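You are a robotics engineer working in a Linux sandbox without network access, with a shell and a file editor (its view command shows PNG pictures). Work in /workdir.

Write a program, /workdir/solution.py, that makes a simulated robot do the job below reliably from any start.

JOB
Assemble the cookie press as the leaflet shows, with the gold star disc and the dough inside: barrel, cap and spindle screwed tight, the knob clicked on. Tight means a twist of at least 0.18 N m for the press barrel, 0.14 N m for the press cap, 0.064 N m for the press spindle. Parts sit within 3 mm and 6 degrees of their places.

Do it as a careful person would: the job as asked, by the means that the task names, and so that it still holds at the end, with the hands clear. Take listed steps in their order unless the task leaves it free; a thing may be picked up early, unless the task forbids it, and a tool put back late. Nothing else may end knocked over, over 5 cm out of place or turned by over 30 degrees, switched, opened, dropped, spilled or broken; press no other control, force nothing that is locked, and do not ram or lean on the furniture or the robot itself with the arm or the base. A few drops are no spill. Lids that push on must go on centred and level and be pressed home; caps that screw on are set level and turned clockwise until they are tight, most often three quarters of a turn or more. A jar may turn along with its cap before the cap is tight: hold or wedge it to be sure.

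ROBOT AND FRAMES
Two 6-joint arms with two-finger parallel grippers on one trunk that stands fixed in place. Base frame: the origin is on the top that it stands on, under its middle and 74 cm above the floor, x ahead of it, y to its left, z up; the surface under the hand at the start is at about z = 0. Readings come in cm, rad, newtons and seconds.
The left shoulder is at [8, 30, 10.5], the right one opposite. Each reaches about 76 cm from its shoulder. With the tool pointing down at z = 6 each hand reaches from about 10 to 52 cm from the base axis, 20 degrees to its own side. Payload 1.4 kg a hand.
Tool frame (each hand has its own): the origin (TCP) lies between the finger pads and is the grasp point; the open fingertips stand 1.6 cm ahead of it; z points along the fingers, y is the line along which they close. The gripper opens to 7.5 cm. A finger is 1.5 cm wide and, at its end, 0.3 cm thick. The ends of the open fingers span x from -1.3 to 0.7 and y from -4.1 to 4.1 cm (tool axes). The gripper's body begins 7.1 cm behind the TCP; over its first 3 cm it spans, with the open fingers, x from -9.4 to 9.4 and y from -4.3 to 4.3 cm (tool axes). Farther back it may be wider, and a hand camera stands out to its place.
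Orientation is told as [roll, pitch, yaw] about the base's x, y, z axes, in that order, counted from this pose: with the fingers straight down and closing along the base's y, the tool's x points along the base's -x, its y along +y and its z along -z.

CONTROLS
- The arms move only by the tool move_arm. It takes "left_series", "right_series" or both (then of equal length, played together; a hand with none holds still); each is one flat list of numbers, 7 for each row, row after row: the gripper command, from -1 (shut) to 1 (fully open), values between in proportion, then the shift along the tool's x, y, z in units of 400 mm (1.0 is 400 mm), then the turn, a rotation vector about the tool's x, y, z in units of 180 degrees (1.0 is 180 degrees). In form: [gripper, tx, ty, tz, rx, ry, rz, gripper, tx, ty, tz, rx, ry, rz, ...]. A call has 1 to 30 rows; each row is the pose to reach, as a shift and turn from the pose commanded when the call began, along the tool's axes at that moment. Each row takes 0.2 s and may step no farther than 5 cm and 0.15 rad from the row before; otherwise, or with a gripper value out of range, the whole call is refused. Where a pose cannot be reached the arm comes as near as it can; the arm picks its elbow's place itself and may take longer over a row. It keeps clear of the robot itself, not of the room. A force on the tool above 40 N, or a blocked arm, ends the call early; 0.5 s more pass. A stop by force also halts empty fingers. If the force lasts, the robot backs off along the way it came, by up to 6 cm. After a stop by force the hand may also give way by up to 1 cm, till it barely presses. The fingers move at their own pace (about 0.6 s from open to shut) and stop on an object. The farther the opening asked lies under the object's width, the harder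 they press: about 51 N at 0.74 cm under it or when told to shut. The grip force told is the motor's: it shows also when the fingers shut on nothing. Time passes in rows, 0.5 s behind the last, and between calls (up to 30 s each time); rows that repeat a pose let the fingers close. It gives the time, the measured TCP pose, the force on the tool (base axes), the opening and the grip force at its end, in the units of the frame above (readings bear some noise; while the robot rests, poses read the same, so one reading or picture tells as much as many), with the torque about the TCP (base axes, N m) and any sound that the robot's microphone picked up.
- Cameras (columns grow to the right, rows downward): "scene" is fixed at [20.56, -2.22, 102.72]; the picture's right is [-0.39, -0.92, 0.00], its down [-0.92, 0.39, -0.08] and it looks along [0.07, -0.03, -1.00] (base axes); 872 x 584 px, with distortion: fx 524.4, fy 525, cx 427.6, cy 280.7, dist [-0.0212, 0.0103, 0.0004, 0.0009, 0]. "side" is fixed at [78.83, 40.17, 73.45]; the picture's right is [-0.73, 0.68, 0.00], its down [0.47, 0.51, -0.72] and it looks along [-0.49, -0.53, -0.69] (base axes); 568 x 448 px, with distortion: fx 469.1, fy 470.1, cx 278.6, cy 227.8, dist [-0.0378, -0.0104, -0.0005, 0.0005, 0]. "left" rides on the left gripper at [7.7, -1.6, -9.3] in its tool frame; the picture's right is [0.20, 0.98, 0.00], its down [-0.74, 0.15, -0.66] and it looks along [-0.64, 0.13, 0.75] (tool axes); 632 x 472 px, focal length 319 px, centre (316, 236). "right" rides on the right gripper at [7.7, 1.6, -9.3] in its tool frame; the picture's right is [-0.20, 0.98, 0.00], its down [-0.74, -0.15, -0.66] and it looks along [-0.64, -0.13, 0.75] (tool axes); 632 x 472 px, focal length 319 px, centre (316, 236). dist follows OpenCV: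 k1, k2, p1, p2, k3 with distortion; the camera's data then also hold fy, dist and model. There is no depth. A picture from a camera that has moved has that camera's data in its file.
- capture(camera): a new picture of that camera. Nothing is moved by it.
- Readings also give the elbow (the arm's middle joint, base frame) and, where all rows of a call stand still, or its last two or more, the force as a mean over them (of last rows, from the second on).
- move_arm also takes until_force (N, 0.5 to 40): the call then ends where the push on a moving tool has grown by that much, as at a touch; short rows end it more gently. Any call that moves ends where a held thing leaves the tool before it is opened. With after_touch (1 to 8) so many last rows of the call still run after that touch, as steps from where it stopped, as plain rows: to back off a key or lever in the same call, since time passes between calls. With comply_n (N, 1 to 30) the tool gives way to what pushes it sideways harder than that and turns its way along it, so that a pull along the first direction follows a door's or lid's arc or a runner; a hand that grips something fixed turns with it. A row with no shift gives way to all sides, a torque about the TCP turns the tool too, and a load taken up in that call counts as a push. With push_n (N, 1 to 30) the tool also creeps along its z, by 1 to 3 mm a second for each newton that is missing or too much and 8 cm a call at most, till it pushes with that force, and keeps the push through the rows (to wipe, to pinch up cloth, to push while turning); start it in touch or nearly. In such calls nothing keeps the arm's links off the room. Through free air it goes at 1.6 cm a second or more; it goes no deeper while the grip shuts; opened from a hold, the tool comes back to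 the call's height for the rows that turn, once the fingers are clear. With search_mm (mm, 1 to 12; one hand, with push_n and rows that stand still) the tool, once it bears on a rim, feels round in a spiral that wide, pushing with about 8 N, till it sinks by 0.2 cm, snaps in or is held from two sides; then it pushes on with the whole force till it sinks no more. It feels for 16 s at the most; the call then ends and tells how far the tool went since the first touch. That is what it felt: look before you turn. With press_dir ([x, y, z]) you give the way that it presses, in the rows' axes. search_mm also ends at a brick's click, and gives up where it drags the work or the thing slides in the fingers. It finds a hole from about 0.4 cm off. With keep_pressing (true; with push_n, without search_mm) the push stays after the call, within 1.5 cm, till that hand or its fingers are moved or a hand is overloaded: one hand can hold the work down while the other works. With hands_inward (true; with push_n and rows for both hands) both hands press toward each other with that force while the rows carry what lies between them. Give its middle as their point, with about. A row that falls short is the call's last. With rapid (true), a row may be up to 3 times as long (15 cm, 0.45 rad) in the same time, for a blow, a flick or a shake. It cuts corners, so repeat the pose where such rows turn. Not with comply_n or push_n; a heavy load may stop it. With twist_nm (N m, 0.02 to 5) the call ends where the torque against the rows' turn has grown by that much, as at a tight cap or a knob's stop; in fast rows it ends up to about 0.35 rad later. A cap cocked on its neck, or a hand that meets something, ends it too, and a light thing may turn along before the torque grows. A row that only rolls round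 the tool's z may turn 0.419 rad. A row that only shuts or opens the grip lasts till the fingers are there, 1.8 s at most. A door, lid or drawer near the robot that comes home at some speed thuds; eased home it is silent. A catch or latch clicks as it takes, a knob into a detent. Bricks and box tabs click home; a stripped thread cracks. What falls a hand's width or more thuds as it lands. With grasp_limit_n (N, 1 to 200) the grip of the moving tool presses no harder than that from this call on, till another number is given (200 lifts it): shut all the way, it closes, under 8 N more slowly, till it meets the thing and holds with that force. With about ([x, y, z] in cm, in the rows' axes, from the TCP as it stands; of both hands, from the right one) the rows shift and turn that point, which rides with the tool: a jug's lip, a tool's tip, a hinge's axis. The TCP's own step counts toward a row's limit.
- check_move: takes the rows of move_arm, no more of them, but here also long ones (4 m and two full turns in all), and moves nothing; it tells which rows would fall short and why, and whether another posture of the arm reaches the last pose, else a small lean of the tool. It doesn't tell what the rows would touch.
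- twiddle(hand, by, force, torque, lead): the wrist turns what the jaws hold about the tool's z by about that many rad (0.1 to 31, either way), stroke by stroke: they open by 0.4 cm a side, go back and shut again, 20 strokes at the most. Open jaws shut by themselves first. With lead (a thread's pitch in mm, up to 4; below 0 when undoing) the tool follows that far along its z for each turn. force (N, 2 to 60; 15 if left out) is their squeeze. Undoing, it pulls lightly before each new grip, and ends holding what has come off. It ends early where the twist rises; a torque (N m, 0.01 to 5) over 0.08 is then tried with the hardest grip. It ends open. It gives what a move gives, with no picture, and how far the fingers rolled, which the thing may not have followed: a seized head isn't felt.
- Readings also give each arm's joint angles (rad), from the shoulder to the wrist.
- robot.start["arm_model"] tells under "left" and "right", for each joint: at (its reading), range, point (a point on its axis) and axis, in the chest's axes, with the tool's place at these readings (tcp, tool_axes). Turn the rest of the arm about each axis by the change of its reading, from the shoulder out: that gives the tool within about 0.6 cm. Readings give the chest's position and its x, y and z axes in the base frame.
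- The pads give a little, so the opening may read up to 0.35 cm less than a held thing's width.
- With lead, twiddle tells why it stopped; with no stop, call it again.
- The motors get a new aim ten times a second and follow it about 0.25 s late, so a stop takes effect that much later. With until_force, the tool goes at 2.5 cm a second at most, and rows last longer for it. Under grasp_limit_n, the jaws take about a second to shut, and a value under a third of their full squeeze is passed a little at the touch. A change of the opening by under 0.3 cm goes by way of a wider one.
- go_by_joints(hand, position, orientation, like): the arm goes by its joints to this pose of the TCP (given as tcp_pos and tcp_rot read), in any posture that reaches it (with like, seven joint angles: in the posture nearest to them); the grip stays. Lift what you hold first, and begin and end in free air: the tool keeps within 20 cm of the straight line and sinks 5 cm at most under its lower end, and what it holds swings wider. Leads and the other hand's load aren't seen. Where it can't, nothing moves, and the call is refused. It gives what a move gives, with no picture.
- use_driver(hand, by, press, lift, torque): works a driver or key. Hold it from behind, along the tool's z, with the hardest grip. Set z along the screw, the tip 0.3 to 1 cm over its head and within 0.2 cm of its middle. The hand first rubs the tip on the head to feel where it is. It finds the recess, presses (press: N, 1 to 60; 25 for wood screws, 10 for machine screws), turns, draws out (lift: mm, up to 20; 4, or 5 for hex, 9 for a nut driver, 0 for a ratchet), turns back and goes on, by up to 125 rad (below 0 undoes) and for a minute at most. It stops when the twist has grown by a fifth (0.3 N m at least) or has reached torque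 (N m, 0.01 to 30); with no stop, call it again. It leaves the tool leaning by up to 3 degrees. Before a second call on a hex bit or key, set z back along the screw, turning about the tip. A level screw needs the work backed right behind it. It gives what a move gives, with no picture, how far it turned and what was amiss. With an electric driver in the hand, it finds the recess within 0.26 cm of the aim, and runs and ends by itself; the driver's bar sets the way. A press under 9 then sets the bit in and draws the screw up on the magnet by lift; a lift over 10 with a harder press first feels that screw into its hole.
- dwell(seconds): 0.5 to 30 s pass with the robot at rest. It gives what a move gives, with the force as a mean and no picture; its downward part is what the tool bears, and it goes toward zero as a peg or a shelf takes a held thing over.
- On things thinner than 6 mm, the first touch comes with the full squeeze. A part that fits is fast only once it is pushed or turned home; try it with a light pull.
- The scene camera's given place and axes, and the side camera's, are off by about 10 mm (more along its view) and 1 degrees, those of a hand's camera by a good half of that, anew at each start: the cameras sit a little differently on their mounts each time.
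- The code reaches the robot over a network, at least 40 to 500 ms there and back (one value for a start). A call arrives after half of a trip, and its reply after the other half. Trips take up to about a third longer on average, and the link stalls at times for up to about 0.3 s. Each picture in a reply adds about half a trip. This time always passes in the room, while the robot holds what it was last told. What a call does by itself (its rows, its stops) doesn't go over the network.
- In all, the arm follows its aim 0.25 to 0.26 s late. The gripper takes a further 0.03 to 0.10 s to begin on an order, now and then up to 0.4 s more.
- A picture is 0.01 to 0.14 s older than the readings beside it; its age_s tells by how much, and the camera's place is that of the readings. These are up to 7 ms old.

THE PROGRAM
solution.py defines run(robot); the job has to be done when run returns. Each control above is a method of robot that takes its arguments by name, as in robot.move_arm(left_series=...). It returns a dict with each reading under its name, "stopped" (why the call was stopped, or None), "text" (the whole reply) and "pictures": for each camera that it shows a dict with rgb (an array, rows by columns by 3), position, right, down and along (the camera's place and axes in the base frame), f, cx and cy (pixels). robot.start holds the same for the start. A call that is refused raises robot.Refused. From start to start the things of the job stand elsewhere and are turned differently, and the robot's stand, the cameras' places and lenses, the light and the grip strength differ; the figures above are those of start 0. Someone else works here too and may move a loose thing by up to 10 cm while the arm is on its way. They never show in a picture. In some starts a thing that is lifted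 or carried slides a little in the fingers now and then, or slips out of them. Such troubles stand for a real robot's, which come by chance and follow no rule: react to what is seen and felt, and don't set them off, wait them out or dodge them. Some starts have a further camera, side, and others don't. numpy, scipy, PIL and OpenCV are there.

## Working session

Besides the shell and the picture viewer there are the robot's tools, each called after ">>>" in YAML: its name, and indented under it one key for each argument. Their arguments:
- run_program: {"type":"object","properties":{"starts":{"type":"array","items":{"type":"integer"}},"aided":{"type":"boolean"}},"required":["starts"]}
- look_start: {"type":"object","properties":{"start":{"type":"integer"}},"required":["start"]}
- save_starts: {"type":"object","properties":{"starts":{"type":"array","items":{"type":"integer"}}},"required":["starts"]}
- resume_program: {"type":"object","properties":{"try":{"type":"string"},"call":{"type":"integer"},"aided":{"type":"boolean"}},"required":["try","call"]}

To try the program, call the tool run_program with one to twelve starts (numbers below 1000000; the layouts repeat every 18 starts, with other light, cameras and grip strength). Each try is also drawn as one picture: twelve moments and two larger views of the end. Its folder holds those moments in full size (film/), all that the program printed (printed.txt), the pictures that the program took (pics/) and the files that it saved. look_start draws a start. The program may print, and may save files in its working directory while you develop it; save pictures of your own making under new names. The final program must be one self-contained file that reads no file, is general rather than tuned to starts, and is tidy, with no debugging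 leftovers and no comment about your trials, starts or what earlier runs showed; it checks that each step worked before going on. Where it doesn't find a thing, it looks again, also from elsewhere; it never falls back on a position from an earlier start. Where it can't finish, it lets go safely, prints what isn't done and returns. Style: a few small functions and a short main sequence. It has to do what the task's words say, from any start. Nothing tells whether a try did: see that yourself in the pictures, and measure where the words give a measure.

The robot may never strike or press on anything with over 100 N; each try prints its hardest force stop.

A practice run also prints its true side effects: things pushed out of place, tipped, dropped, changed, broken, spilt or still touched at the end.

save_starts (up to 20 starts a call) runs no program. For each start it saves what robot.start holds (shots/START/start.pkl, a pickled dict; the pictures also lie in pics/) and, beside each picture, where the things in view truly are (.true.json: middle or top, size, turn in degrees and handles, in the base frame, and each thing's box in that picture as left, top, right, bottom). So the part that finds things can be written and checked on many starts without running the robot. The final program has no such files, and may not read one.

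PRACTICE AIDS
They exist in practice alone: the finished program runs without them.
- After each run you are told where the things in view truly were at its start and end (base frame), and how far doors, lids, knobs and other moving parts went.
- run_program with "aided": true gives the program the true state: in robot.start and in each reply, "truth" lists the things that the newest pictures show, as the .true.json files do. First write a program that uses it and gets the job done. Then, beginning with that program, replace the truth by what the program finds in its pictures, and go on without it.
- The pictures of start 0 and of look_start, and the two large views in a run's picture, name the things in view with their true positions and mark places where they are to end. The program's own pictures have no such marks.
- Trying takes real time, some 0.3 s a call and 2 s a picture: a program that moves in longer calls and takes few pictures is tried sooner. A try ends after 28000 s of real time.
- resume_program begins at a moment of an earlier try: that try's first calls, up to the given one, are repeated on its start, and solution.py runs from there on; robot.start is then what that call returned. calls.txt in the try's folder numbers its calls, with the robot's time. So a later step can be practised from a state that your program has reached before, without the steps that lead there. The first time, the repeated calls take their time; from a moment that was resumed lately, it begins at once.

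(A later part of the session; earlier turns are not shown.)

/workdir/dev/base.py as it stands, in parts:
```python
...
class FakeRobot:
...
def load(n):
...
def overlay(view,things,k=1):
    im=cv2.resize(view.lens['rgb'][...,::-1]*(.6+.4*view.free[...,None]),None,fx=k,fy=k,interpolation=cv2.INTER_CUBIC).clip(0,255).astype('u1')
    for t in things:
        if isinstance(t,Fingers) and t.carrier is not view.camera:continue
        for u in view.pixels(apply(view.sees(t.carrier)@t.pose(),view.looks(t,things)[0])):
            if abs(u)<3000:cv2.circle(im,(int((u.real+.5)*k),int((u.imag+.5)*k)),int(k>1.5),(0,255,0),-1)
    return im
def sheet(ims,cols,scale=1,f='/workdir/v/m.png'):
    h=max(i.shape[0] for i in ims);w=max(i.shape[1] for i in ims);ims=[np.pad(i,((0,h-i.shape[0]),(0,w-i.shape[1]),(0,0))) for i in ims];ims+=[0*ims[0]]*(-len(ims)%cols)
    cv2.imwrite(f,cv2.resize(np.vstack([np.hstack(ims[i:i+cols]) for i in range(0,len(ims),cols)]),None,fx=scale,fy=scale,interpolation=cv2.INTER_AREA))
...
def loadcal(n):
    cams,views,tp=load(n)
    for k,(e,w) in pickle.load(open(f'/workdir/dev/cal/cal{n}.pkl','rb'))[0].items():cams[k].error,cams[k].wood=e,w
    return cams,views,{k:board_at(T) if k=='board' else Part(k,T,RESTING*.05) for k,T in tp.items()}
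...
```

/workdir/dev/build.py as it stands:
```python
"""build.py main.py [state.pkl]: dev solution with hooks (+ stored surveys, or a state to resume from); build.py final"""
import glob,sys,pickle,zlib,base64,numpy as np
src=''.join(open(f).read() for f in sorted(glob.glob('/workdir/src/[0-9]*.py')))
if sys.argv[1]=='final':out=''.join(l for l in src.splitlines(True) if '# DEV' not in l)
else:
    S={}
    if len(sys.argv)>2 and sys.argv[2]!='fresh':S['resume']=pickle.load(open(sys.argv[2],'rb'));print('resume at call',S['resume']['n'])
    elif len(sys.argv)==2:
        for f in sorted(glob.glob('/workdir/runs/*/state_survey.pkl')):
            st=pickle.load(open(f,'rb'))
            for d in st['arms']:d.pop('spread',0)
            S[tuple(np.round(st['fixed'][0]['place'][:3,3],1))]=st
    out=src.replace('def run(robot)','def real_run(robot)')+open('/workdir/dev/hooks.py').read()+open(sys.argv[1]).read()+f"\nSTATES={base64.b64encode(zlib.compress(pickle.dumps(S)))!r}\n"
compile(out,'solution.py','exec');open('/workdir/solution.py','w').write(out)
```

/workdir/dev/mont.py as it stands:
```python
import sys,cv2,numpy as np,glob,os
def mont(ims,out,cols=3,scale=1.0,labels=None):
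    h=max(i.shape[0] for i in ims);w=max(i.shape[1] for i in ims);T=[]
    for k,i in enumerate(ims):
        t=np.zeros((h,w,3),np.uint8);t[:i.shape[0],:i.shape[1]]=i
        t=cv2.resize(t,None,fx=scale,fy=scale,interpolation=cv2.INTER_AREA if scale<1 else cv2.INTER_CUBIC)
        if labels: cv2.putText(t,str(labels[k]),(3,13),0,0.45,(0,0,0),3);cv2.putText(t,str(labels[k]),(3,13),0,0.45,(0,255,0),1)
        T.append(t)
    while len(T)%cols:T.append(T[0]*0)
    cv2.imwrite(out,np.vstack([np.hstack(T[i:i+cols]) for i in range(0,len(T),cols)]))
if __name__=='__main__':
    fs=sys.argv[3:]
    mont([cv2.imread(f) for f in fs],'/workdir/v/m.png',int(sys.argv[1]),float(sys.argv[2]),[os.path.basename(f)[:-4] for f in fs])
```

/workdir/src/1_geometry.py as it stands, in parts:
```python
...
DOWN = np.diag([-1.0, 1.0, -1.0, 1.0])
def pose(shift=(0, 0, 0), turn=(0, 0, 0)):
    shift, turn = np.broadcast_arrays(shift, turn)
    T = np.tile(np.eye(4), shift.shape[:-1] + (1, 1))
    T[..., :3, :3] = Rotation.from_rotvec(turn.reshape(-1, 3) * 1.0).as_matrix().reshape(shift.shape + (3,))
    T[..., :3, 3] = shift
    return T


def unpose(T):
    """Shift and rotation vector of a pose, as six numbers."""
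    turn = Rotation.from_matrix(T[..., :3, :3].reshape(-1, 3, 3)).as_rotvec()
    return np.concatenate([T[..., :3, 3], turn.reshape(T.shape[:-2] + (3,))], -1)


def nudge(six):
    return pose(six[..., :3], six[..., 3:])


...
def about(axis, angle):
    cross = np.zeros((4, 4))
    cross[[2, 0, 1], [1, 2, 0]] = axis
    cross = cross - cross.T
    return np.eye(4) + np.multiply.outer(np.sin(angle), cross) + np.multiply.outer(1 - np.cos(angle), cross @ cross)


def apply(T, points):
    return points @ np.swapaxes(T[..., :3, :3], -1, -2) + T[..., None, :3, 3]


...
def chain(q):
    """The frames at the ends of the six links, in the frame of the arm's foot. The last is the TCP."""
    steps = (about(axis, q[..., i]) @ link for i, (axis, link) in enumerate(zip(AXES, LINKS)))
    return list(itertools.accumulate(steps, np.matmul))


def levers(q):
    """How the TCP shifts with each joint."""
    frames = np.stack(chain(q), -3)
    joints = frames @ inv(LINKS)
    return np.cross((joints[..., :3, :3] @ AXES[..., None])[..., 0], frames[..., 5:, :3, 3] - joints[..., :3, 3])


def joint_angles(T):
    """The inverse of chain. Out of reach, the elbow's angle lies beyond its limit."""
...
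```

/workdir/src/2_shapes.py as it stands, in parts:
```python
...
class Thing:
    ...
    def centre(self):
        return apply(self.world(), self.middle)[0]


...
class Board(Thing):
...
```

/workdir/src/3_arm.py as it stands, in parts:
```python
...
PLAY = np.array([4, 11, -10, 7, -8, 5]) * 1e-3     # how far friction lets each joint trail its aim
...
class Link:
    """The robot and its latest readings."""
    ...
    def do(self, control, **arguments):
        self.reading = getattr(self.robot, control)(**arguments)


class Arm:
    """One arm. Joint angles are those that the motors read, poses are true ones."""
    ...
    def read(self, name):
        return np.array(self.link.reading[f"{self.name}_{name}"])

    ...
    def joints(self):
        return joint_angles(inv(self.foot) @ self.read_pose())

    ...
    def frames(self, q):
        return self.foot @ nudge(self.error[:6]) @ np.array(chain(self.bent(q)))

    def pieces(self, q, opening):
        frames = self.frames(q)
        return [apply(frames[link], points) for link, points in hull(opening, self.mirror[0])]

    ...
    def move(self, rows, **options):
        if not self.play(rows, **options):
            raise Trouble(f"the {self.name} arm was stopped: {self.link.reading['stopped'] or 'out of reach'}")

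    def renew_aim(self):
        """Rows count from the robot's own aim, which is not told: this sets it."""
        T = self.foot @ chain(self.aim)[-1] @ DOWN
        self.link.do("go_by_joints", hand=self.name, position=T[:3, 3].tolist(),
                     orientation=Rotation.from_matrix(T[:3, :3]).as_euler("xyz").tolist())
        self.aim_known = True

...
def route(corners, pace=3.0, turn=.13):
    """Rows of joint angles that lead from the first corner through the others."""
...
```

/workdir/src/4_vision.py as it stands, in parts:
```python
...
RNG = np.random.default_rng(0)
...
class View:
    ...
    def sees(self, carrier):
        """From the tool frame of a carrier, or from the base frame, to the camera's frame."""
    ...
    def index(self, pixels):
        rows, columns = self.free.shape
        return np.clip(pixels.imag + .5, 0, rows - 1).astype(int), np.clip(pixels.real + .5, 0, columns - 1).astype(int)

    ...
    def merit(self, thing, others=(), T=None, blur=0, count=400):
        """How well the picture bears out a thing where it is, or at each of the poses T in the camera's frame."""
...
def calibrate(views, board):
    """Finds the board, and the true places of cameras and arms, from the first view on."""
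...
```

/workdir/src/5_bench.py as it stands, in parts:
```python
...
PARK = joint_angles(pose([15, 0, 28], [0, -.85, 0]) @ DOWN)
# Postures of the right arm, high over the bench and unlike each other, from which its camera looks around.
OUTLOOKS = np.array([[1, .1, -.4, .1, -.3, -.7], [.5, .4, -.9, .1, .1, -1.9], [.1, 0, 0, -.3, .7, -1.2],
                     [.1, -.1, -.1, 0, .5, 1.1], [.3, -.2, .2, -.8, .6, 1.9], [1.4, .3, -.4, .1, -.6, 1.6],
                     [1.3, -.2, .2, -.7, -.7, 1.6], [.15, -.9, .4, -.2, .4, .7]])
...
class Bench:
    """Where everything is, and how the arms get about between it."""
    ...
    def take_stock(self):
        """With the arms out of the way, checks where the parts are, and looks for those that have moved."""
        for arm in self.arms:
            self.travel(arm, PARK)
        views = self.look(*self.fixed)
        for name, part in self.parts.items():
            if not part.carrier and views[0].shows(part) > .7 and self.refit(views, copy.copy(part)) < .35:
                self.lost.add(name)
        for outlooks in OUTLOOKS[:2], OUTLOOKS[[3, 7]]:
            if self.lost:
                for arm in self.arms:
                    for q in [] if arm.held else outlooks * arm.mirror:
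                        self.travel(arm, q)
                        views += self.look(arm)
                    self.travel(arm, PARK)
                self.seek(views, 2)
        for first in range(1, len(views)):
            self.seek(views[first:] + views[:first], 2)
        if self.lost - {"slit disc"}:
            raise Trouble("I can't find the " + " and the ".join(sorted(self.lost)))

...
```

>>> run_program:
  starts: [18,20,22,25]
  aided: true

```text
start 18: the program ran to its end; ended at 395 s after 207 calls; force stops 0; side effects: none; picture: runs/021_start18/film.png
truly, at the start (base frame, cm): press foot ring middle [22.1, -13.2, 1.7], turned -160.0 degrees; star disc middle [30.5, 13.2, 2.8], turned -90.0 degrees; sealing ring middle [38.5, 11.7, 2.8], turned -90.0 degrees; dough roll middle [36.0, -18.3, 5.2], turned 89.0 degrees; press piston middle [47.1, -3.3, 2.8], turned -122.0 degrees; press barrel middle [46.6, 6.0, 6.7], turned -138.0 degrees; press cap middle [47.3, -13.4, 2.7], turned -4.0 degrees; press spindle middle [46.3, -25.1, 2.1], turned -44.0 degrees; press knob middle [32.6, -3.3, 2.6], turned 131.0 degrees; slit disc middle [30.5, 21.2, 2.8], turned -90.0 degrees; cookie press board middle [43.0, -1.8, 2.1], turned -90.0 degrees; leaflet middle [71.0, -4.3, 13.3], turned -91.0 degrees
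truly, at the end (base frame, cm): press foot ring middle [16.4, -4.9, 1.7], turned 98.0 degrees; star disc middle [16.3, -5.0, 1.4], turned 53.0 degrees; sealing ring middle [16.5, -5.0, 1.8], turned -120.0 degrees; dough roll middle [36.0, -18.3, 5.2], turned 89.0 degrees; press piston middle [47.1, -3.3, 2.8], turned -122.0 degrees; press barrel middle [16.4, -4.9, 8.4], turned 132.0 degrees; press cap middle [47.3, -13.4, 2.7], turned -4.0 degrees; press spindle middle [46.3, -25.1, 2.1], turned -44.0 degrees; press knob middle [32.6, -3.3, 2.6], turned 131.0 degrees; slit disc middle [30.5, 21.2, 2.8], turned -90.0 degrees; cookie press board middle [43.0, -1.8, 2.1], turned -90.0 degrees
took 469 calls 207

start 20: the program ran to its end; ended at 138 s after 68 calls; force stops 0; side effects: none; picture: runs/021_start20/film.png
truly, at the start (base frame, cm): press foot ring middle [28.2, -10.0, 2.9], turned 148.0 degrees; star disc middle [30.5, 13.2, 2.8], turned -90.0 degrees; sealing ring middle [38.5, 11.7, 2.8], turned -90.0 degrees; dough roll middle [45.8, 0.0, 5.2], turned 69.0 degrees; press piston middle [38.3, -13.8, 2.8], turned 152.0 degrees; press barrel middle [45.0, 22.2, 6.7], turned 160.0 degrees; press cap middle [23.8, -35.4, 1.5], turned 35.0 degrees; press spindle middle [31.3, -24.6, 2.1], turned -20.0 degrees; press knob middle [20.8, -0.7, 1.4], turned 105.0 degrees; slit disc middle [30.5, 21.2, 2.8], turned -90.0 degrees; cookie press board middle [43.0, -1.8, 2.1], turned -90.0 degrees; leaflet middle [71.0, -2.8, 13.3], turned -90.0 degrees
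truly, at the end (base frame, cm): press foot ring middle [25.6, -10.6, 2.6], turned 127.0 degrees; star disc middle [30.5, 13.2, 2.8], turned -90.0 degrees; sealing ring middle [38.5, 11.7, 2.8], turned -90.0 degrees; dough roll middle [45.8, 0.0, 5.2], turned 69.0 degrees; press piston middle [38.3, -13.8, 2.8], turned 152.0 degrees; press barrel middle [45.0, 22.2, 6.7], turned 160.0 degrees; press cap middle [23.8, -35.4, 1.5], turned 35.0 degrees; press spindle middle [31.3, -24.6, 2.1], turned -20.0 degrees; press knob middle [20.8, -0.7, 1.4], turned 105.0 degrees; cookie press board middle [43.0, -1.8, 2.1], turned -90.0 degrees; slit disc middle [30.5, 21.2, 2.8], turned -90.0 degrees
^^^^^^^^^^^^^^^^^^^^^^^^
  File "solution.py", line 897, in travel
    return arm.move(route([arm.aim, *np.array(way[1:]) + arm.bias]))
           ~~~~~~~~^^^^^^^^^^^^^^^^^^^^^^^^^^^^^^^^^^^^^^^^^^^^^^^^^
  File "solution.py", line 393, in move
    raise Trouble(f"the {self.name} arm was stopped: {self.link.reading['stopped'] or 'out of reach'}")
<run_path>.Trouble: the right arm was stopped: stopped in row 9 (right hand): the held thing left the tool; the commanded pose is now the measured one

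took 237 calls 68

start 22: the program ran to its end; ended at 405 s after 205 calls; force stops 0; side effects: none; picture: runs/021_start22/film.png
truly, at the start (base frame, cm): press foot ring middle [21.2, -11.4, 1.7], turned 34.0 degrees; star disc middle [30.5, 13.2, 2.8], turned -90.0 degrees; sealing ring middle [38.5, 11.7, 2.8], turned -90.0 degrees; dough roll middle [23.9, 4.4, 4.0], turned -156.0 degrees; press piston middle [32.7, -32.7, 2.8], turned 55.0 degrees; press barrel middle [46.3, 19.4, 6.7], turned -158.0 degrees; press cap middle [49.4, -10.5, 2.7], turned -22.0 degrees; press spindle middle [36.9, -5.1, 2.1], turned -13.0 degrees; press knob middle [43.5, -36.5, 2.6], turned 83.0 degrees; slit disc middle [30.5, 21.2, 2.8], turned -90.0 degrees; cookie press board middle [43.0, -1.8, 2.1], turned -90.0 degrees; leaflet middle [70.9, -10.1, 13.3], turned -88.0 degrees
truly, at the end (base frame, cm): press foot ring middle [21.9, -9.0, 1.7], turned 39.0 degrees; star disc middle [21.8, -9.0, 1.4], turned -103.0 degrees; sealing ring middle [21.9, -9.1, 1.8], turned 50.0 degrees; dough roll middle [23.9, 4.4, 4.0], turned -156.0 degrees; press piston middle [32.7, -32.7, 2.8], turned 55.0 degrees; press barrel middle [21.9, -9.0, 8.4], turned 136.0 degrees; press cap middle [49.4, -10.5, 2.7], turned -22.0 degrees; press spindle middle [36.9, -5.1, 2.1], turned -13.0 degrees; press knob middle [43.5, -36.5, 2.6], turned 83.0 degrees; slit disc middle [30.5, 21.2, 2.8], turned -90.0 degrees; cookie press board middle [43.0, -1.8, 2.1], turned -90.0 degrees
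took 464 calls 205

start 25: the program ran to its end; ended at 47 s after 29 calls; force stops 0; side effects: none; picture: runs/021_start25/film.png
truly, at the start (base frame, cm): press foot ring middle [28.1, -8.2, 2.9], turned 84.0 degrees; star disc middle [30.5, 13.2, 2.8], turned -90.0 degrees; sealing ring middle [38.5, 11.7, 2.8], turned -90.0 degrees; dough roll middle [44.8, 6.8, 5.2], turned -23.0 degrees; press piston middle [34.0, 2.8, 2.8], turned -43.0 degrees; press barrel middle [45.9, 21.6, 6.7], turned 2.0 degrees; press cap middle [23.7, -30.8, 1.5], turned -123.0 degrees; press spindle middle [49.2, -19.2, 2.1], turned 164.0 degrees; press knob middle [42.0, -3.4, 2.6], turned -160.0 degrees; slit disc middle [30.5, 21.2, 2.8], turned -90.0 degrees; cookie press board middle [43.0, -1.8, 2.1], turned -90.0 degrees; leaflet middle [71.3, -4.9, 13.3], turned -91.0 degrees
truly, at the end (base frame, cm): press foot ring middle [28.1, -8.2, 2.9], turned 84.0 degrees; star disc middle [30.5, 13.2, 2.8], turned -90.0 degrees; sealing ring middle [38.5, 11.7, 2.8], turned -90.0 degrees; dough roll middle [44.8, 6.8, 5.2], turned -23.0 degrees; press piston middle [34.0, 2.8, 2.8], turned -43.0 degrees; press barrel middle [45.9, 21.6, 6.7], turned 2.0 degrees; press cap middle [23.7, -30.8, 1.5], turned -123.0 degrees; press spindle middle [49.2, -19.2, 2.1], turned 164.0 degrees; press knob middle [42.0, -3.4, 2.6], turned -160.0 degrees; slit disc middle [30.5, 21.2, 2.8], turned -90.0 degrees; cookie press board middle [43.0, -1.8, 2.1], turned -90.0 degrees; leaflet middle [71.3, -4.9, 13.3], turned -91.0 degrees
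on.py", line 776, in survey
    arm.move(route([arm.aim, (arm.aim + q) / 2 - [0, .05, .1, 0, 0, 0], q]))
    ~~~~~~~~^^^^^^^^^^^^^^^^^^^^^^^^^^^^^^^^^^^^^^^^^^^^^^^^^^^^^^^^^^^^^^^^
  File "solution.py", line 393, in move
    raise Trouble(f"the {self.name} arm was stopped: {self.link.reading['stopped'] or 'out of reach'}")
<run_path>.Trouble: the right arm was stopped: stopped in row 10 (right hand): the arm was blocked (forearm on something outside); the commanded pose is now the measured one

took 36 calls 29
```

```bash
cd /workdir && tail -2 /tmp/t11.out; grep -v '^  ' runs/021_start18/notes.txt | cut -c1-210; tail -5 runs/021_start20/notes.txt | cut -c1-250; cd dev; cat > t8.py <<'E'
from base import *
def note(*a,**k):pass
L=pickle.load(open('../runs/021_start25/log.pkl','rb'));cams,views,th=loadcal(25);b=Bench(cams['right'].link.robot);b.link.reading=L[-1][3];b.board=th['board'];a=b.arms[0];a.error=cams['right'].error
q=a.joints();print(q,a.read('elbow'),[p[:,1].min().round(1) for p in a.pieces(q,7.5)],a.frames(q)[1][:3,3],PARK)
for order in([0,1,2,7,3,4,5,6],[0,1,2,3,7,4,6,5],[3,7,2,1,0,5,6,4]):
    Q=[PARK,*OUTLOOKS[order],PARK];print(order)
    for p,q in zip(Q,Q[1:]):
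        r=route([p,(p+q)/2-[0,.05,.1,0,0,0],q]);P=a.pieces(r,7.5);print('  ',len(r),np.hstack(P[:8])[...,2].min().round(1),np.hstack(P[:9])[...,1].min().round(1),np.hstack(P[9:])[...,1].min().round(1),end=' |')
    print()
E
python3 t8.py
```

```text
31 63s gauge [ 0.35  0.19  0.    0.    0.   -0.11] cam 0.16 0.28 ve 4.1 tcp [0.08 0.06] 43
34 64s gauge [ 0.14  0.02  0.    0.   -0.    0.3 ] cam 0.16 0.28 ve 4.6 tcp [0.07 0.13] 41
[57 159s] seek seal 1.33 [37.47 11.86  2.85] [-0. -0.  1.]
[57 161s] seek foot 1.10 [ 20.96 -13.08   1.66] [0. 0. 1.]
[57 161s] seek cap 1.19 [ 46.18 -13.35   2.71] [-0.  0.  1.]
[57 163s] seek disc 1.08 [29.42 13.42  2.76] [0. 0. 1.]
[57 164s] seek slit disc 1.19 [29.47 21.47  2.77] [0. 0. 1.]
[57 167s] seek knob 1.21 [31.49 -3.17  2.59] [-0. -0.  1.]
[57 178s] seek dough 0.79 [ 34.79 -18.21   5.19] [-0.  0.  1.]
[57 195s] seek barrel 0.85 [45.53  6.09  6.75] [-0.  0.  1.]
[57 197s] seek piston 1.27 [46.05 -3.21  2.8 ] [-0.  0.  1.]
[57 209s] seek spindle 0.94 [ 45.2  -25.18   2.19] [-0.68 -0.72  0.12]
[57 209s] SAVED survey
[57 210s] close_on foot right 0.34 lean -0.00 h 2.40 [ 20.96 -13.08   1.66]
[62 225s] refit 1.03 foot [-0.11  0.15  0.01] ax [ 0.   -0.02 -0.  ]
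[65 228s]  width 5.84 miss [0.03 0.02 0.03] bias [-0.19 -1.24 -3.75  1.92  1.6   0.68]
[68 231s] refit 0.87 foot [ 0.02 -0.02  0.02] ax [-0. -0. -0.]
[71 237s] refit 1.00 foot [-0.08 -0.01  0.41] ax [0.03 0.01 0.  ]
[77 244s] refit 1.05 foot [ 0.09 -0.06  0.01] ax [-0. -0. -0.]
[78 245s] TRUE [('foot', [16.3, -5.2, 1.7], 0, 97.0)]
[82 250s] SAVED disc
[82 250s] close_on disc left 1.15 lean -0.00 h 0.17 [29.42 13.42  2.76]
[86 255s] refit 0.76 disc [-0.11 -0.1   0.  ] ax [ 0.  0. -0.]
[91 263s]  width 4.7 miss [0.01 0.02 0.04] bias [-0.64 -3.34 -1.36 -1.08 -0.95 -0.19]
[94 267s] refit 0.43 disc [-0.24  0.07  0.19] ax [-0.03 -0.01  0.  ]
[101 284s] refit 0.62 disc [ 0.18 -0.02 -0.18] ax [-0.01  0.01  0.  ] foot [-0.13  0.   -0.  ] ax [-0.  0. -0.]
[101 284s] align [0.21 4.31 0.01]
[106 292s] refit 0.65 disc [-0.01 -0.02 -0.04] ax [-0.02 -0.    0.  ] foot [ 0.08  0.06 -0.01] ax [-0.  0. -0.]
[106 293s] align [0.12 4.02 0.02]
[112 304s] refit 0.70 disc [ 0.01 -0.01 -0.02] ax [-0.  0.  0.] foot [-0.03 -0.01  0.  ] ax [-0.  0. -0.]
[112 305s] align [0.13 3.94 0.  ]
[118 317s] refit 0.65 disc [ 0.01 -0.01 -0.01] ax [-0.  0.  0.] foot [0.12 0.04 0.  ] ax [-0.  0. -0.]
[118 317s] align [0.06 3.83 0.  ]
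[120 320s] lowered [0.32 4.03 0.  ]
[121 322s] TRUE [('foot', [16.3, -5.2, 1.7], 0, 97.0), ('disc', [16.3, -5.5, 4.2], 3, 56.0)]
[124 326s] TRUE [('foot', [16.3, -5.1, 1.7], 0, 98.0), ('disc', [16.3, -5.2, 1.4], 0, 53.0)]
[130 336s] SAVED seal
[130 337s] close_on seal left 1.45 lean -0.00 h 0.20 [37.47 11.86  2.85]
[134 341s] refit 1.12 seal [-0.17 -0.03 -0.  ] ax [-0. -0. -0.]
[139 350s]  width 4.77 miss [ 0.02 -0.22 -0.07] bias [-1.12 -4.61  2.6  -1.68  1.64 -1.9 ]
[142 353s] refit 0.80 seal [-0.05  0.02 -0.  ] ax [ 0.01 -0.    0.  ]
[147 364s] refit 0.59 seal [ 0.05  0.01 -0.04] ax [-0.02  0.   -0.  ] foot [-0.12  0.04 -0.07] ax [-0. -0. -0.]
[147 364s] align [0.18 5.01 0.02]
[152 375s] refit 0.57 seal [ 0.03 -0.01 -0.07] ax [-0.    0.01  0.  ] foot [ 0.11  0.02 -0.04] ax [-0.  0. -0.]
[152 375s] align [0.16 3.93 0.  ]
[157 386s] refit 0.54 seal [-0.01  0.    0.02] ax [-0.  0.  0.] foot [ 0.05  0.02 -0.03] ax [-0.  0. -0.]
[157 386s] align [0.03 3.95 0.  ]
[159 389s] lowered [0.06 3.71 0.  ]
[160 390s] TRUE [('foot', [16.3, -5.1, 1.7], 0, 98.0), ('seal', [16.4, -5.1, 3.9], 1, -120.0)]
[163 393s] TRUE [('foot', [16.3, -5.1, 1.7], 0, 98.0), ('seal', [16.4, -5.1, 1.8], 0, -120.0)]
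[168 402s] SAVED barrel
[168 404s] close_on barrel left 0.55 lean 25.00 h 9.70 [45.53  6.09  6.75]
[172 410s] refit 1.06 barrel [-0.1   0.01 -0.03] ax [-0. -0. -0.]
[177 418s]  width 4.88 miss [-0.12  0.06 -0.08] bias [-0.88 -0.6  -1.72  2.64 -0.23  1.28]
[180 421s] refit 1.03 barrel [-0.14  0.    0.04] ax [ 0.02  0.   -0.01]
[185 433s] refit 0.78 barrel [ 0.04 -0.01 -0.02] ax [-0.  0.  0.] foot [-0.15 -0.22 -0.03] ax [-0.  0. -0.]
[185 433s] align [0.79 4.82 0.02]
[191 444s] refit 0.87 barrel [0.04 0.   0.04] ax [ 0.01 -0.   -0.  ] foot [ 0.16  0.06 -0.01] ax [-0.  0. -0.]
[191 444s] align [0.19 3.82 0.01]
[195 451s] refit 0.82 barrel [ 0.  0. -0.] ax [ 0. -0. -0.] foot [-0.07 -0.04 -0.03] ax [-0.  0. -0.]
[195 451s] align [0.06 3.98 0.  ]
[197 456s] lowered [0.23 2.9  0.  ]
[198 457s] TRUE [('foot', [16.4, -4.9, 1.7], 1, 98.0), ('barrel', [16.4, -5.0, 8.4], 1, 132.0)]
[201 460s] TRUE [('foot', [16.4, -4.9, 1.7], 0, 98.0), ('barrel', [16.4, -4.9, 8.4], 0, 132.0)]
[207 469s] SAVED end
           ~~~~~~~~^^^^^^^^^^^^^^^^^^^^^^^^^^^^^^^^^^^^^^^^^^^^^^^^^
  File "solution.py", line 393, in move
    raise Trouble(f"the {self.name} arm was stopped: {self.link.reading['stopped'] or 'out of reach'}")
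<run_path>.Trouble: the right arm was stopped: stopped in row 9 (right hand): the held thing left the tool; the commanded pose is now the measured one

[ 0.73 -0.53  0.2  -0.46 -0.16  1.15] [ -2.34 -37.97  33.28] [np.float64(-29.8), np.float64(-29.8), np.float64(-17.4), np.float64(-16.7), np.float64(-19.5), np.float64(-18.7), np.float64(-20.7), np.float64(-22.3), np.float64(-27.2), np.float64(-43.3), np.float64(-43.6)] [ -3.71 -37.69  33.3 ] [ 0.   -0.82 -0.01 -0.02 -0.    0.  ]
[0, 1, 2, 7, 3, 4, 5, 6]
   12 18.4 -35.4 -40.6 |   15 19.4 -18.4 -34.0 |   7 16.4 -32.2 -34.4 |   18 16.8 -36.1 -37.8 |   6 16.6 -37.0 -37.4 |   12 16.7 -36.7 -36.2 |   12 17.4 -25.7 -36.3 |   6 18.4 -14.2 -37.8 |   21 19.7 -36.6 -43.9 |
[0, 1, 2, 3, 7, 4, 6, 5]
   12 18.4 -35.4 -40.6 |   15 19.4 -18.4 -34.0 |   7 16.4 -32.2 -34.4 |   19 16.5 -37.0 -34.7 |   6 16.8 -36.9 -37.8 |   11 17.8 -36.5 -38.2 |   8 18.4 -26.0 -39.0 |   6 18.5 -11.5 -35.0 |   26 19.2 -36.6 -41.2 |
[3, 7, 2, 1, 0, 5, 6, 4]
   12 16.6 -37.2 -35.2 |   6 16.8 -36.9 -37.8 |   18 16.4 -34.8 -37.7 |   7 18.5 -30.5 -34.3 |   15 18.4 -17.8 -33.9 |   23 18.4 -14.8 -33.0 |   6 18.4 -14.2 -37.8 |   8 17.8 -28.4 -39.0 |   18 19.0 -37.1 -36.9 |
```

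```bash
cd /workdir/dev && cat >> base.py <<'E'
def note(*a,**k):pass
def replay(run):
    """(n,control,args,reading,side,aims,q) for each call"""
    aim={};out=[]
    for n,c,k,r in pickle.load(open(f'/workdir/runs/{run}/log.pkl','rb')):
        l=Link(FakeRobot(r));side=k.get('hand') or next((s for s in('right','left') if s+'_series' in k),None);rows=None
        if side is None:side=out[-1][4] if out else 'right'
        a=Arm(l,side)
        if c=='go_by_joints':aim[side]=inv(a.foot)@pose(k['position'],Rotation.from_euler('xyz',k['orientation']).as_rotvec())@DOWN
        if c=='move_arm' and side in aim:
            T=aim[side]@nudge(np.reshape(k[side+'_series'],(-1,7))[:,1:]*np.repeat([40,np.pi],3));aim[side]=T[-1];rows=joint_angles(T)
        out.append((n,c,k,r,side,rows if rows is not None else joint_angles(aim[side])[None] if side in aim else a.joints()[None],a.joints()))
        if r['stopped']:aim[side]=chain(a.joints())[-1]
    return out
E
cat > t8.py <<'E'
from base import *
np.set_printoptions(precision=1);last=0
for n,c,k,r,side,rows,q in replay('021_start18'):
    if 86<n<123 or 134<n<160 or 184<n<199:print(n,c[:4],side[0],len(rows),'aim-q',(rows[-1]-q)*1000,'mm',(rows[-1]-q)@levers(q)*10,'dq',(q-last)*1000 if c=='dwell' else '')
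    last=q
E
python3 t8.py; cd ../runs/021_start18; python3 ../../dev/mont.py 3 .85 fit_0094* fit_0101* fit_0118* fit_0142* fit_0157* fit_0195* fit_0071* fit_0180* fit_0185*
```

```text
87 move l 3 aim-q [-2.8  8.9 -4.1 -4.1  0.7 -1.4] mm [ 1.  -2.  -1.4] dq 
88 move l 19 aim-q [ 1.7 -0.4 -1.  -2.8 -0.9 -1.8] mm [ 1.  -0.5  0.4] dq 
89 move l 15 aim-q [ 0.4 -6.1  3.5 -4.8 -1.1  0.5] mm [ 0.2 -0.3  0.9] dq 
90 move l 15 aim-q [-1.2 -2.8 -2.8  0.1 -0.9 -0.3] mm [ 0.4 -1.2  1.5] dq 
91 move l 1 aim-q [-0.2 -3.6 -0.2  0.4 -0.2 -1.3] mm [ 0.1 -0.3  1.1] dq 
92 move l 4 aim-q [  1.3 -20.8  -3.2   9.4   1.9  -2.2] mm [0.3 0.7 6.7] dq 
93 dwel l 1 aim-q [  0.6 -19.2  -4.9  11.6   2.7  -1.5] mm [0.2 0.7 6.7] dq [ 0.7 -1.6  1.8 -2.2 -0.8 -0.6]
95 move l 13 aim-q [-8.7  0.9  4.7  2.7  7.5 10.2] mm [-2.6  0.4 -1.4] dq 
96 move l 13 aim-q [ -2.5 -13.4  -8.3   0.7   4.1   7.4] mm [ 0.8 -3.   6.8] dq 
97 move r 20 aim-q [-5.9  3.1  6.3 -6.6 11.1 -6.1] mm [1.  0.1 0. ] dq 
98 move r 1 aim-q [-3.6  2.3  4.6 -4.5 11.7 -5.6] mm [0.9 0.4 0.5] dq 
99 dwel r 1 aim-q [-3.3  2.9  4.3 -3.9 11.5 -3.9] mm [0.8 0.4 0.5] dq [-0.3 -0.7  0.4 -0.7  0.1 -1.7]
102 move l 15 aim-q [-1.5 -4.  -4.6 -0.3 -3.1  2.1] mm [-0.5 -1.9  2.7] dq 
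103 move l 15 aim-q [-0.5 -4.  -1.4 -1.7 -4.9 -3.8] mm [-0.7 -1.1  2. ] dq 
104 dwel l 1 aim-q [-0.5 -4.  -1.4 -1.7 -4.9 -3.8] mm [-0.7 -1.1  2. ] dq [0. 0. 0. 0. 0. 0.]
107 move l 15 aim-q [-2.5 -3.2 -7.9  5.2 -2.3 -1.8] mm [-0.9 -1.4  3.2] dq 
108 move l 15 aim-q [-2.4 -3.5 -0.6  1.3 -0.7  1.3] mm [-1.  -0.3  1.4] dq 
109 move l 15 aim-q [ 3.  -5.  -1.1  1.7 -0.7 -0.2] mm [1.  0.1 2.1] dq 
110 dwel l 1 aim-q [ 1.7 -4.9 -0.8  1.3 -0.7 -0.9] mm [0.5 0.  2. ] dq [ 1.3 -0.1 -0.3  0.4  0.   0.7]
113 move l 15 aim-q [-1.3 -7.9  0.4 -0.7 -2.7 -1.7] mm [-0.8 -0.6  2.8] dq 
114 move l 15 aim-q [-0.6 -0.9 -7.4 -0.8 -1.8 -2.5] mm [ 0.2 -2.3  2.3] dq 
115 move l 15 aim-q [-3.3 -4.5 -8.2  4.5 -0.2  1.1] mm [-0.7 -1.8  3.7] dq 
116 dwel l 1 aim-q [-3.  -4.8 -7.2  3.8 -1.2  0.9] mm [-0.8 -1.7  3.6] dq [-0.3  0.3 -1.   0.6  1.   0.2]
119 move l 6 aim-q [-2.7 -8.3  5.2 -3.8 -0.2 -0.8] mm [-1.1 -0.   1.7] dq 
120 move l 2 aim-q [ 0.4 -5.3  2.1 -2.9 -1.6 -0.5] mm [-0.  -0.3  1.5] dq 
122 move l 1 aim-q [-2.7 -6.7  1.6 -3.  -0.7  0.4] mm [-0.9 -0.8  2.1] dq 
135 move l 3 aim-q [-0.7  0.7 -3.3  0.5  5.2  6.9] mm [1.1 0.  0.4] dq 
136 move l 19 aim-q [-1.2 -1.5 -4.   2.7  1.3  0.6] mm [ 0.5 -0.5  1.5] dq 
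137 move l 15 aim-q [-3.8 -4.2 -0.5 -3.7  2.5  0.1] mm [ 0.7 -1.4  1.5] dq 
138 move l 15 aim-q [-0.3 -5.   4.5 -1.6  1.5 -2.8] mm [-0.6  0.5  0.6] dq 
139 move l 1 aim-q [-1.  -5.2  4.   0.1  1.9 -2.1] mm [-0.9  0.4  0.8] dq 
140 move l 4 aim-q [ -2.1 -11.9   0.5   5.4  -0.1   1.1] mm [-1.2 -0.4  4.1] dq 
141 dwel l 1 aim-q [ -1.5 -14.3   3.6   2.    1.1   0.3] mm [-1.   0.   4.1] dq [-0.6  2.3 -3.2  3.4 -1.2  0.8]
143 move l 16 aim-q [-0.7 12.  -6.9 -0.7 -4.3  3.6] mm [-0.3 -2.  -2.2] dq 
144 move r 13 aim-q [-9.3  2.4 12.7 -5.9 16.1  9.9] mm [-0.   0.6 -2. ] dq 
145 dwel r 1 aim-q [-6.4  2.8 12.2 -5.8 16.1  9.9] mm [-0.4  0.8 -1.9] dq [-3.  -0.4  0.5 -0.1 -0.  -0.1]
148 move l 16 aim-q [-0.5 -2.3 -2.8  0.2 -0.7  0.4] mm [ 0.  -0.9  1.6] dq 
149 move l 15 aim-q [ 0.1 -4.3 -1.9  1.3 -0.5 -0.2] mm [ 0.1 -0.4  2. ] dq 
150 dwel l 1 aim-q [ 0.1 -4.2 -1.6  0.9 -0.5 -0.2] mm [ 0.1 -0.4  1.9] dq [ 0.  -0.1 -0.3  0.4  0.   0. ]
153 move l 15 aim-q [-1.3 -3.5  2.4 -0.4 -0.7  3.7] mm [-0.7  0.1  0.7] dq 
154 move l 15 aim-q [-1.9 -3.2  1.8 -2.1  0.5  1.3] mm [-0.6 -0.3  0.7] dq 
155 dwel l 1 aim-q [-1.9 -3.2  1.8 -2.1  0.5  1.3] mm [-0.6 -0.3  0.7] dq [0. 0. 0. 0. 0. 0.]
158 move l 7 aim-q [-1.  -1.9 -0.   2.3 -1.4 -0.1] mm [-0.7  0.3  0.7] dq 
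159 move l 2 aim-q [-1.9 -3.2  2.5 -2.3  0.2  1.9] mm [-0.7 -0.2  0.5] dq 
186 move l 16 aim-q [-2.8 -7.8 -7.  -1.7  1.5 -1. ] mm [-0.3 -1.8  5.1] dq 
187 move l 15 aim-q [-0.8 -8.3 -4.6 -5.3 -4.3 -0.3] mm [-0.4 -2.1  4.9] dq 
188 move l 15 aim-q [-0.7 -8.4 -5.1 -4.8 -2.1  1.4] mm [-0.1 -1.9  5. ] dq 
189 dwel l 1 aim-q [-0.7 -8.  -6.  -4.4 -2.1  1.5] mm [-0.1 -2.   5.1] dq [ 0.1 -0.4  0.9 -0.4 -0.  -0.1]
192 move l 15 aim-q [ 0.2 -6.1 -6.6 -3.9 -2.2  0.2] mm [ 0.3 -2.1  4.6] dq 
193 dwel l 1 aim-q [ 0.2 -6.  -7.1 -3.5 -2.2  0.2] mm [ 0.3 -2.1  4.7] dq [ 0.  -0.   0.4 -0.4  0.   0. ]
196 move l 10 aim-q [-0.5  8.1  4.1  8.9 -1.6  1.3] mm [-1.3  2.5 -4.8] dq 
197 move l 2 aim-q [-2.4 -5.7 -6.3 -2.5 -1.7  1.7] mm [-0.7 -2.   4.2] dq 
```

View /workdir/v/m.png

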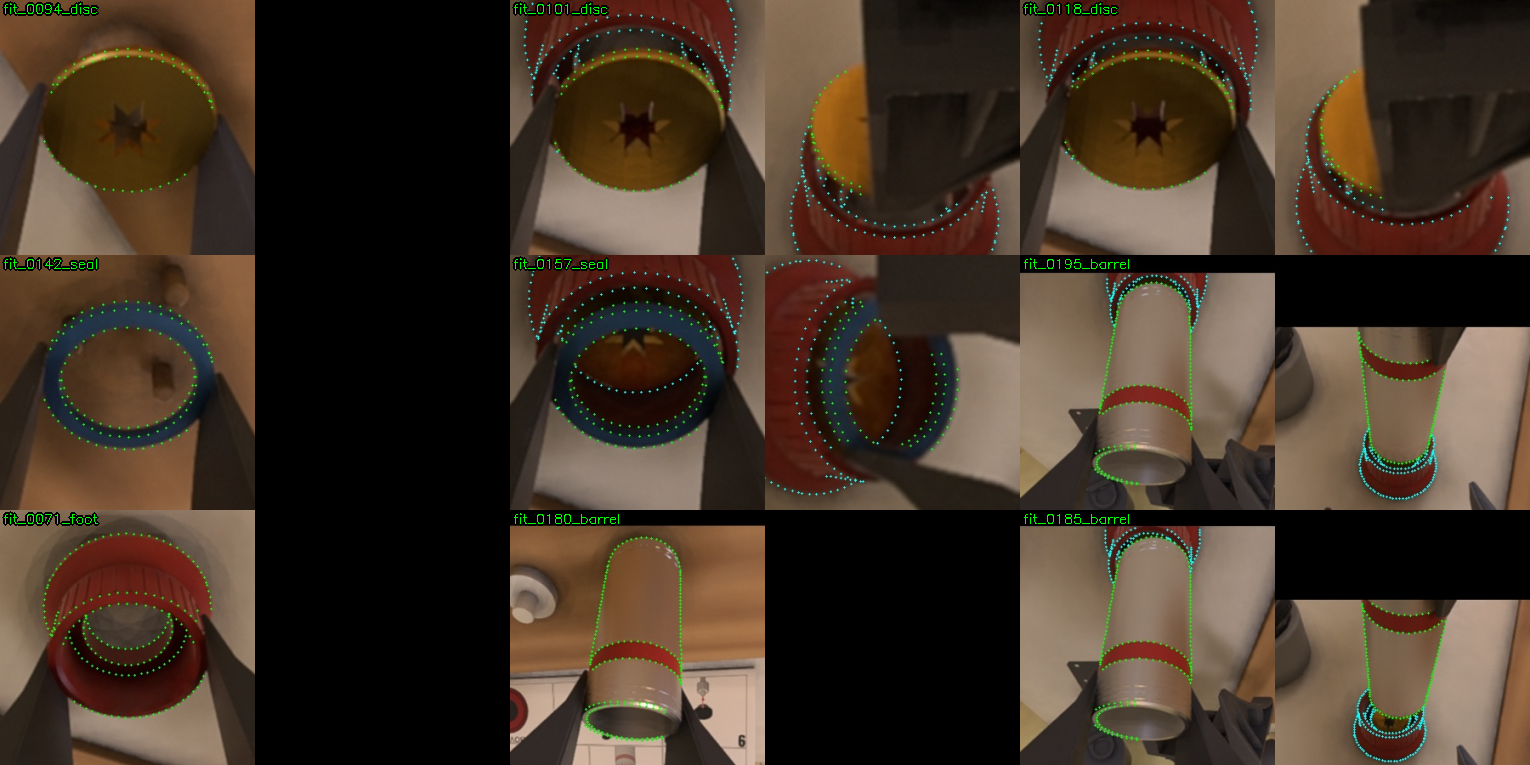

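```bash
cd /workdir && python3 - <<'E'
s=open('src/5_bench.py').read()
a=s.index('OUTLOOKS = ');b=s.index('MARGINS')
s=s[:a]+'''OUTLOOKS = np.array([[.1, -.1, -.1, 0, .5, 1.1], [.15, -.9, .4, -.2, .4, .7], [.1, 0, 0, -.3, .7, -1.2],
                     [.5, .4, -.9, .1, .1, -1.9], [1, .1, -.4, .1, -.3, -.7], [1.4, .3, -.4, .1, -.6, 1.6],
                     [1.3, -.2, .2, -.7, -.7, 1.6], [.3, -.2, .2, -.8, .6, 1.9]])
'''+s[b:]
s=s.replace("OUTLOOKS[:2], OUTLOOKS[[3, 7]]","OUTLOOKS[3:5], OUTLOOKS[:2]")
open('src/5_bench.py','w').write(s)
E
cat > dev/m2.py <<'E'
def main(robot):
    b=Bench(robot);alt=lambda n,p=1:(-1)**(np.arange(n)//p)
    S={'A':np.linspace(2.4,.5,12)*alt(12),'B':np.linspace(2.6,.6,20)*alt(20),'C':np.linspace(1.8,.4,20)*alt(20,2),'D':np.linspace(2.6,.6,41)*alt(41),'E':np.geomspace(2.2,.5,20)*alt(20)}
    for arm in b.arms:
        arm.renew_aim();x,y,_=chain(arm.aim)[-1][:3,3]
        arm.move(route([arm.aim,*joint_angles(pose([(x,y,14),(x,y,18)],[0*Y,-.2*Y])@DOWN),PARK]))
        goal=joint_angles(about(Z,.8*arm.mirror[0])@pose([27 if arm.name=='right' else 38,0,22],[0,-.55,0])@DOWN);arm.move(route([arm.aim,goal]))
        for k,f in S.items():
            E=[]
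            for i in range(8):
                arm.move([goal+RNG.normal(0,.015,6)]*2);arm.move([goal]);arm.move(goal+np.outer(np.r_[f,0],PLAY));e0=(goal-arm.joints())@levers(goal)
                b.link.do('dwell',seconds=.5);E.append(np.r_[(goal-arm.joints())@levers(goal)*10,e0*10])
            E=np.array(E);print(arm.name,k,E.mean(0)[:3],E.std(0)[:3],(E[:,:3]-E[:,3:]).std().round(2))
E
python3 dev/build.py dev/m2.py fresh; cd dev; cat > t12.py <<'E'
from base import *
import base
n=int(sys.argv[1]);cams,views,th=loadcal(n);ref=[inv(v.sees(None)) for v in views]
for c in cams.values():c.error=c.error*0;c.wood=np.array([150,110,75],'f4')
board=Board();_a=base.adjust
def adj(vs,things,cameras=(),**k):
    _a(vs,things,cameras,**k)
    if len(cameras)>1:
        G=th['board'].pose()@inv(board.pose());i=len(vs)-1;print(i,unpose(inv(ref[i])@G@inv(vs[i].sees(None)))*[1,1,1,57,57,57],norm(vs[i].error/vs[i].doubt).round(1),[(t.name,(apply(G,t.centre())[0]-th[t.name].centre()).round(1).tolist()) for t in things if isinstance(t,Part) and i in(1,9,17)],np.array([vs[i].merit(t) for t in things[:8]]));adj.things=things
base.adjust=adj;calibrate(views,board);sheet([overlay(v,adj.things) for v in views[:2]],2)
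E
python3 t12.py 29
```

```text
1 [-0.37  0.1  -1.76  0.12 -0.11  0.04] 0.0 [('seal', [-0.0, -0.2, 0.0]), ('foot', [-0.6, -0.7, 1.2]), ('cap', [0.0, -0.9, -0.0]), ('disc', [-0.2, -0.2, -0.0]), ('slit disc', [-0.2, -0.1, -0.0]), ('knob', [0.1, -1.1, -0.1]), ('dough', [0.1, -0.7, -0.0])] [1.41 1.36 0.61 1.41 1.05 0.81 1.35 0.9 ]
2 [-0.16  0.36 -0.15  0.5  -0.03 -0.05] 0.0 [] [1.02 1.46 0.6  1.24 0.65 1.18 1.26 0.42]
3 [ 0.19  0.91 -0.86  1.21 -0.35 -1.11] 1.1 [] [0.57 0.   1.34 1.29 0.   0.   1.24 1.03]
4 [ 0.15  0.38 -0.71  1.11 -0.2  -0.06] 1.5 [] [0.44 0.09 1.1  0.97 0.   0.   0.   0.73]
5 [-0.24  0.32 -0.09  0.39  0.11  0.7 ] 2.6 [] [0.79 1.11 0.6  0.67 0.43 0.29 0.   0.69]
6 [-0.01 -0.02 -0.22  0.24 -0.13  0.39] 1.7 [] [0.74 1.3  0.17 0.   1.21 0.65 0.   0.  ]
7 [-0.3  -0.63 -0.68 -1.14  0.51  0.02] 2.4 [] [0.39 1.36 1.31 0.   1.33 1.34 0.   0.  ]
8 [-0.46 -0.41 -0.22 -0.77  0.59  0.4 ] 4.0 [] [0.63 1.47 0.43 0.   1.08 1.35 0.   0.  ]
9 [-0.14  0.73  0.15  0.71  0.21  0.32] 2.3 [('seal', [0.1, 0.2, 0.0]), ('foot', [-0.0, 0.1, 1.1]), ('cap', [0.0, -0.1, 0.0]), ('disc', [0.1, 0.2, 0.0]), ('slit disc', [0.0, 0.3, -0.0]), ('knob', [0.0, -0.1, -0.1]), ('dough', [0.1, -0.0, -0.0])] [0.82 0.91 0.51 1.08 0.47 1.04 1.09 0.75]
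10 [ 0.07  0.32 -0.15  0.43  0.09 -0.12] 0.0 [] [0.96 1.3  0.5  1.14 0.76 1.13 0.36 0.25]
11 [-0.34  0.08 -0.15  0.03  0.44  0.23] 0.5 [] [0.59 1.51 0.   0.   0.52 0.   0.   0.  ]
12 [-0.31  0.09 -0.15  0.02  0.64  0.  ] 0.4 [] [0.47 1.42 0.   0.   1.07 0.27 0.   0.  ]
13 [ 0.43  0.25 -0.27  0.34 -0.44 -0.79] 1.2 [] [0.64 1.15 0.21 0.59 0.86 0.95 1.14 0.9 ]
14 [-0.03 -0.12 -0.43 -0.08  0.15 -0.28] 1.9 [] [ 0.7   0.83 -0.02  0.67  0.51  0.    1.22  1.09]
15 [-0.03 -0.47 -0.5  -0.8   0.05 -0.15] 1.8 [] [0.33 0.   0.81 0.31 1.26 1.27 0.   0.17]
16 [ 0.17 -0.28 -0.35 -0.66 -0.17 -0.4 ] 4.2 [] [0.67 0.29 0.86 1.11 0.95 0.   1.02 0.82]
17 [ 0.35  0.47 -0.17  0.54 -0.17 -0.52] 1.5 [('seal', [0.1, 0.2, 0.0]), ('foot', [-0.1, 0.1, 1.1]), ('cap', [0.0, -0.0, 0.1]), ('disc', [0.0, 0.2, 0.0]), ('slit disc', [0.0, 0.3, 0.0]), ('knob', [0.1, -0.1, -0.0]), ('dough', [0.1, 0.0, 0.0])] [0.81 1.28 0.46 0.65 0.56 0.96 0.89 0.17]
17 [ 0.24  0.33 -0.2   0.3  -0.13 -0.29] 1.7 [('seal', [0.0, 0.2, 0.0]), ('foot', [-0.1, 0.1, 1.0]), ('cap', [0.0, -0.0, 0.1]), ('disc', [0.0, 0.2, 0.0]), ('slit disc', [-0.0, 0.3, 0.0]), ('knob', [0.1, -0.1, -0.0]), ('dough', [0.0, 0.0, 0.0])] [0.84 1.27 0.48 0.66 0.54 0.96 0.87 0.18]
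```

>>> run_program:
  starts: [18,22]
  aided: true

```text
start 18: the program ran to its end; ended at 677 s after 342 calls; force stops 0; side effects: none; picture: runs/022_start18/film.png
truly, at the start (base frame, cm): press foot ring middle [22.1, -13.2, 1.7], turned -160.0 degrees; star disc middle [30.5, 13.2, 2.8], turned -90.0 degrees; sealing ring middle [38.5, 11.7, 2.8], turned -90.0 degrees; dough roll middle [36.0, -18.3, 5.2], turned 89.0 degrees; press piston middle [47.1, -3.3, 2.8], turned -122.0 degrees; press barrel middle [46.6, 6.0, 6.7], turned -138.0 degrees; press cap middle [47.3, -13.4, 2.7], turned -4.0 degrees; press spindle middle [46.3, -25.1, 2.1], turned -44.0 degrees; press knob middle [32.6, -3.3, 2.6], turned 131.0 degrees; slit disc middle [30.5, 21.2, 2.8], turned -90.0 degrees; cookie press board middle [43.0, -1.8, 2.1], turned -90.0 degrees; leaflet middle [71.0, -4.3, 13.3], turned -91.0 degrees
truly, at the end (base frame, cm): press foot ring middle [22.1, -13.2, 1.7], turned -160.0 degrees; star disc middle [30.5, 13.2, 2.8], turned -90.0 degrees; sealing ring middle [38.5, 11.7, 2.8], turned -90.0 degrees; dough roll middle [36.0, -18.3, 5.2], turned 89.0 degrees; press piston middle [47.1, -3.3, 2.8], turned -122.0 degrees; press barrel middle [46.6, 6.0, 6.7], turned -138.0 degrees; press cap middle [47.3, -13.4, 2.7], turned -4.0 degrees; press spindle middle [46.3, -25.1, 2.1], turned -44.0 degrees; press knob middle [32.6, -3.3, 2.6], turned 131.0 degrees; cookie press board middle [43.0, -1.8, 2.1], turned -90.0 degrees; slit disc middle [30.5, 21.2, 2.8], turned -90.0 degrees; leaflet middle [71.0, -4.3, 13.3], turned -91.0 degrees
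right A [-0.02  0.15  0.83] [0.58 0.51 0.4 ] 0.04
right B [-0.12  0.1   1.15] [0.45 0.48 0.56] 0.11
right C [-0.32 -0.17  1.07] [0.38 0.57 0.22] 0.1
right D [ 0.11 -0.56  0.91] [0.41 0.31 0.22] 0.05
right E [-0.02 -0.08  0.88] [0.58 0.57 0.44] 0.1
left A [0.31 0.14 0.95] [0.41 0.46 0.56] 0.05
left B [-0.04  0.03  1.34] [0.38 0.45 0.64] 0.1
left C [-0.3  -0.16  0.49] [0.47 0.31 0.75] 0.16
left D [0.16 0.02 0.96] [0.64 0.49 0.59] 0.08
left E [ 0.13 -0.97  1.8 ] [0.53 0.45 0.62] 0.18
took 365 calls 342

start 22: the program ran to its end; ended at 716 s after 342 calls; force stops 0; side effects: none; picture: runs/022_start22/film.png
truly, at the start (base frame, cm): press foot ring middle [21.2, -11.4, 1.7], turned 34.0 degrees; star disc middle [30.5, 13.2, 2.8], turned -90.0 degrees; sealing ring middle [38.5, 11.7, 2.8], turned -90.0 degrees; dough roll middle [23.9, 4.4, 4.0], turned -156.0 degrees; press piston middle [32.7, -32.7, 2.8], turned 55.0 degrees; press barrel middle [46.3, 19.4, 6.7], turned -158.0 degrees; press cap middle [49.4, -10.5, 2.7], turned -22.0 degrees; press spindle middle [36.9, -5.1, 2.1], turned -13.0 degrees; press knob middle [43.5, -36.5, 2.6], turned 83.0 degrees; slit disc middle [30.5, 21.2, 2.8], turned -90.0 degrees; cookie press board middle [43.0, -1.8, 2.1], turned -90.0 degrees; leaflet middle [70.9, -10.1, 13.3], turned -88.0 degrees
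truly, at the end (base frame, cm): press foot ring middle [21.2, -11.4, 1.7], turned 34.0 degrees; star disc middle [30.5, 13.2, 2.8], turned -90.0 degrees; sealing ring middle [38.5, 11.7, 2.8], turned -90.0 degrees; dough roll middle [23.9, 4.4, 4.0], turned -156.0 degrees; press piston middle [32.7, -32.7, 2.8], turned 55.0 degrees; press barrel middle [46.3, 19.4, 6.7], turned -158.0 degrees; press cap middle [49.4, -10.5, 2.7], turned -22.0 degrees; press spindle middle [36.9, -5.1, 2.1], turned -13.0 degrees; press knob middle [43.5, -36.5, 2.6], turned 83.0 degrees; cookie press board middle [43.0, -1.8, 2.1], turned -90.0 degrees; slit disc middle [30.5, 21.2, 2.8], turned -90.0 degrees; leaflet middle [70.9, -10.1, 13.3], turned -88.0 degrees
right A [0.3  0.09 0.25] [0.23 0.2  0.29] 0.05
right B [0.35 0.06 0.41] [0.42 0.17 0.28] 0.04
right C [ 0.06 -0.33  0.88] [0.32 0.25 0.34] 0.05
right D [ 0.17 -0.15  0.55] [0.28 0.21 0.22] 0.04
right E [ 0.12 -0.03  0.46] [0.4  0.18 0.26] 0.11
left A [ 0.08 -0.22  1.43] [0.26 0.4  0.44] 0.18
left B [-0.02 -0.01  1.03] [0.23 0.25 0.34] 0.12
left C [ 0.1  -0.12  1.25] [0.2  0.35 0.43] 0.05
left D [ 0.15 -0.33  1.53] [0.26 0.36 0.39] 0.16
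left E [ 0.01 -0.76  1.49] [0.25 0.29 0.2 ] 0.16
took 393 calls 342
```

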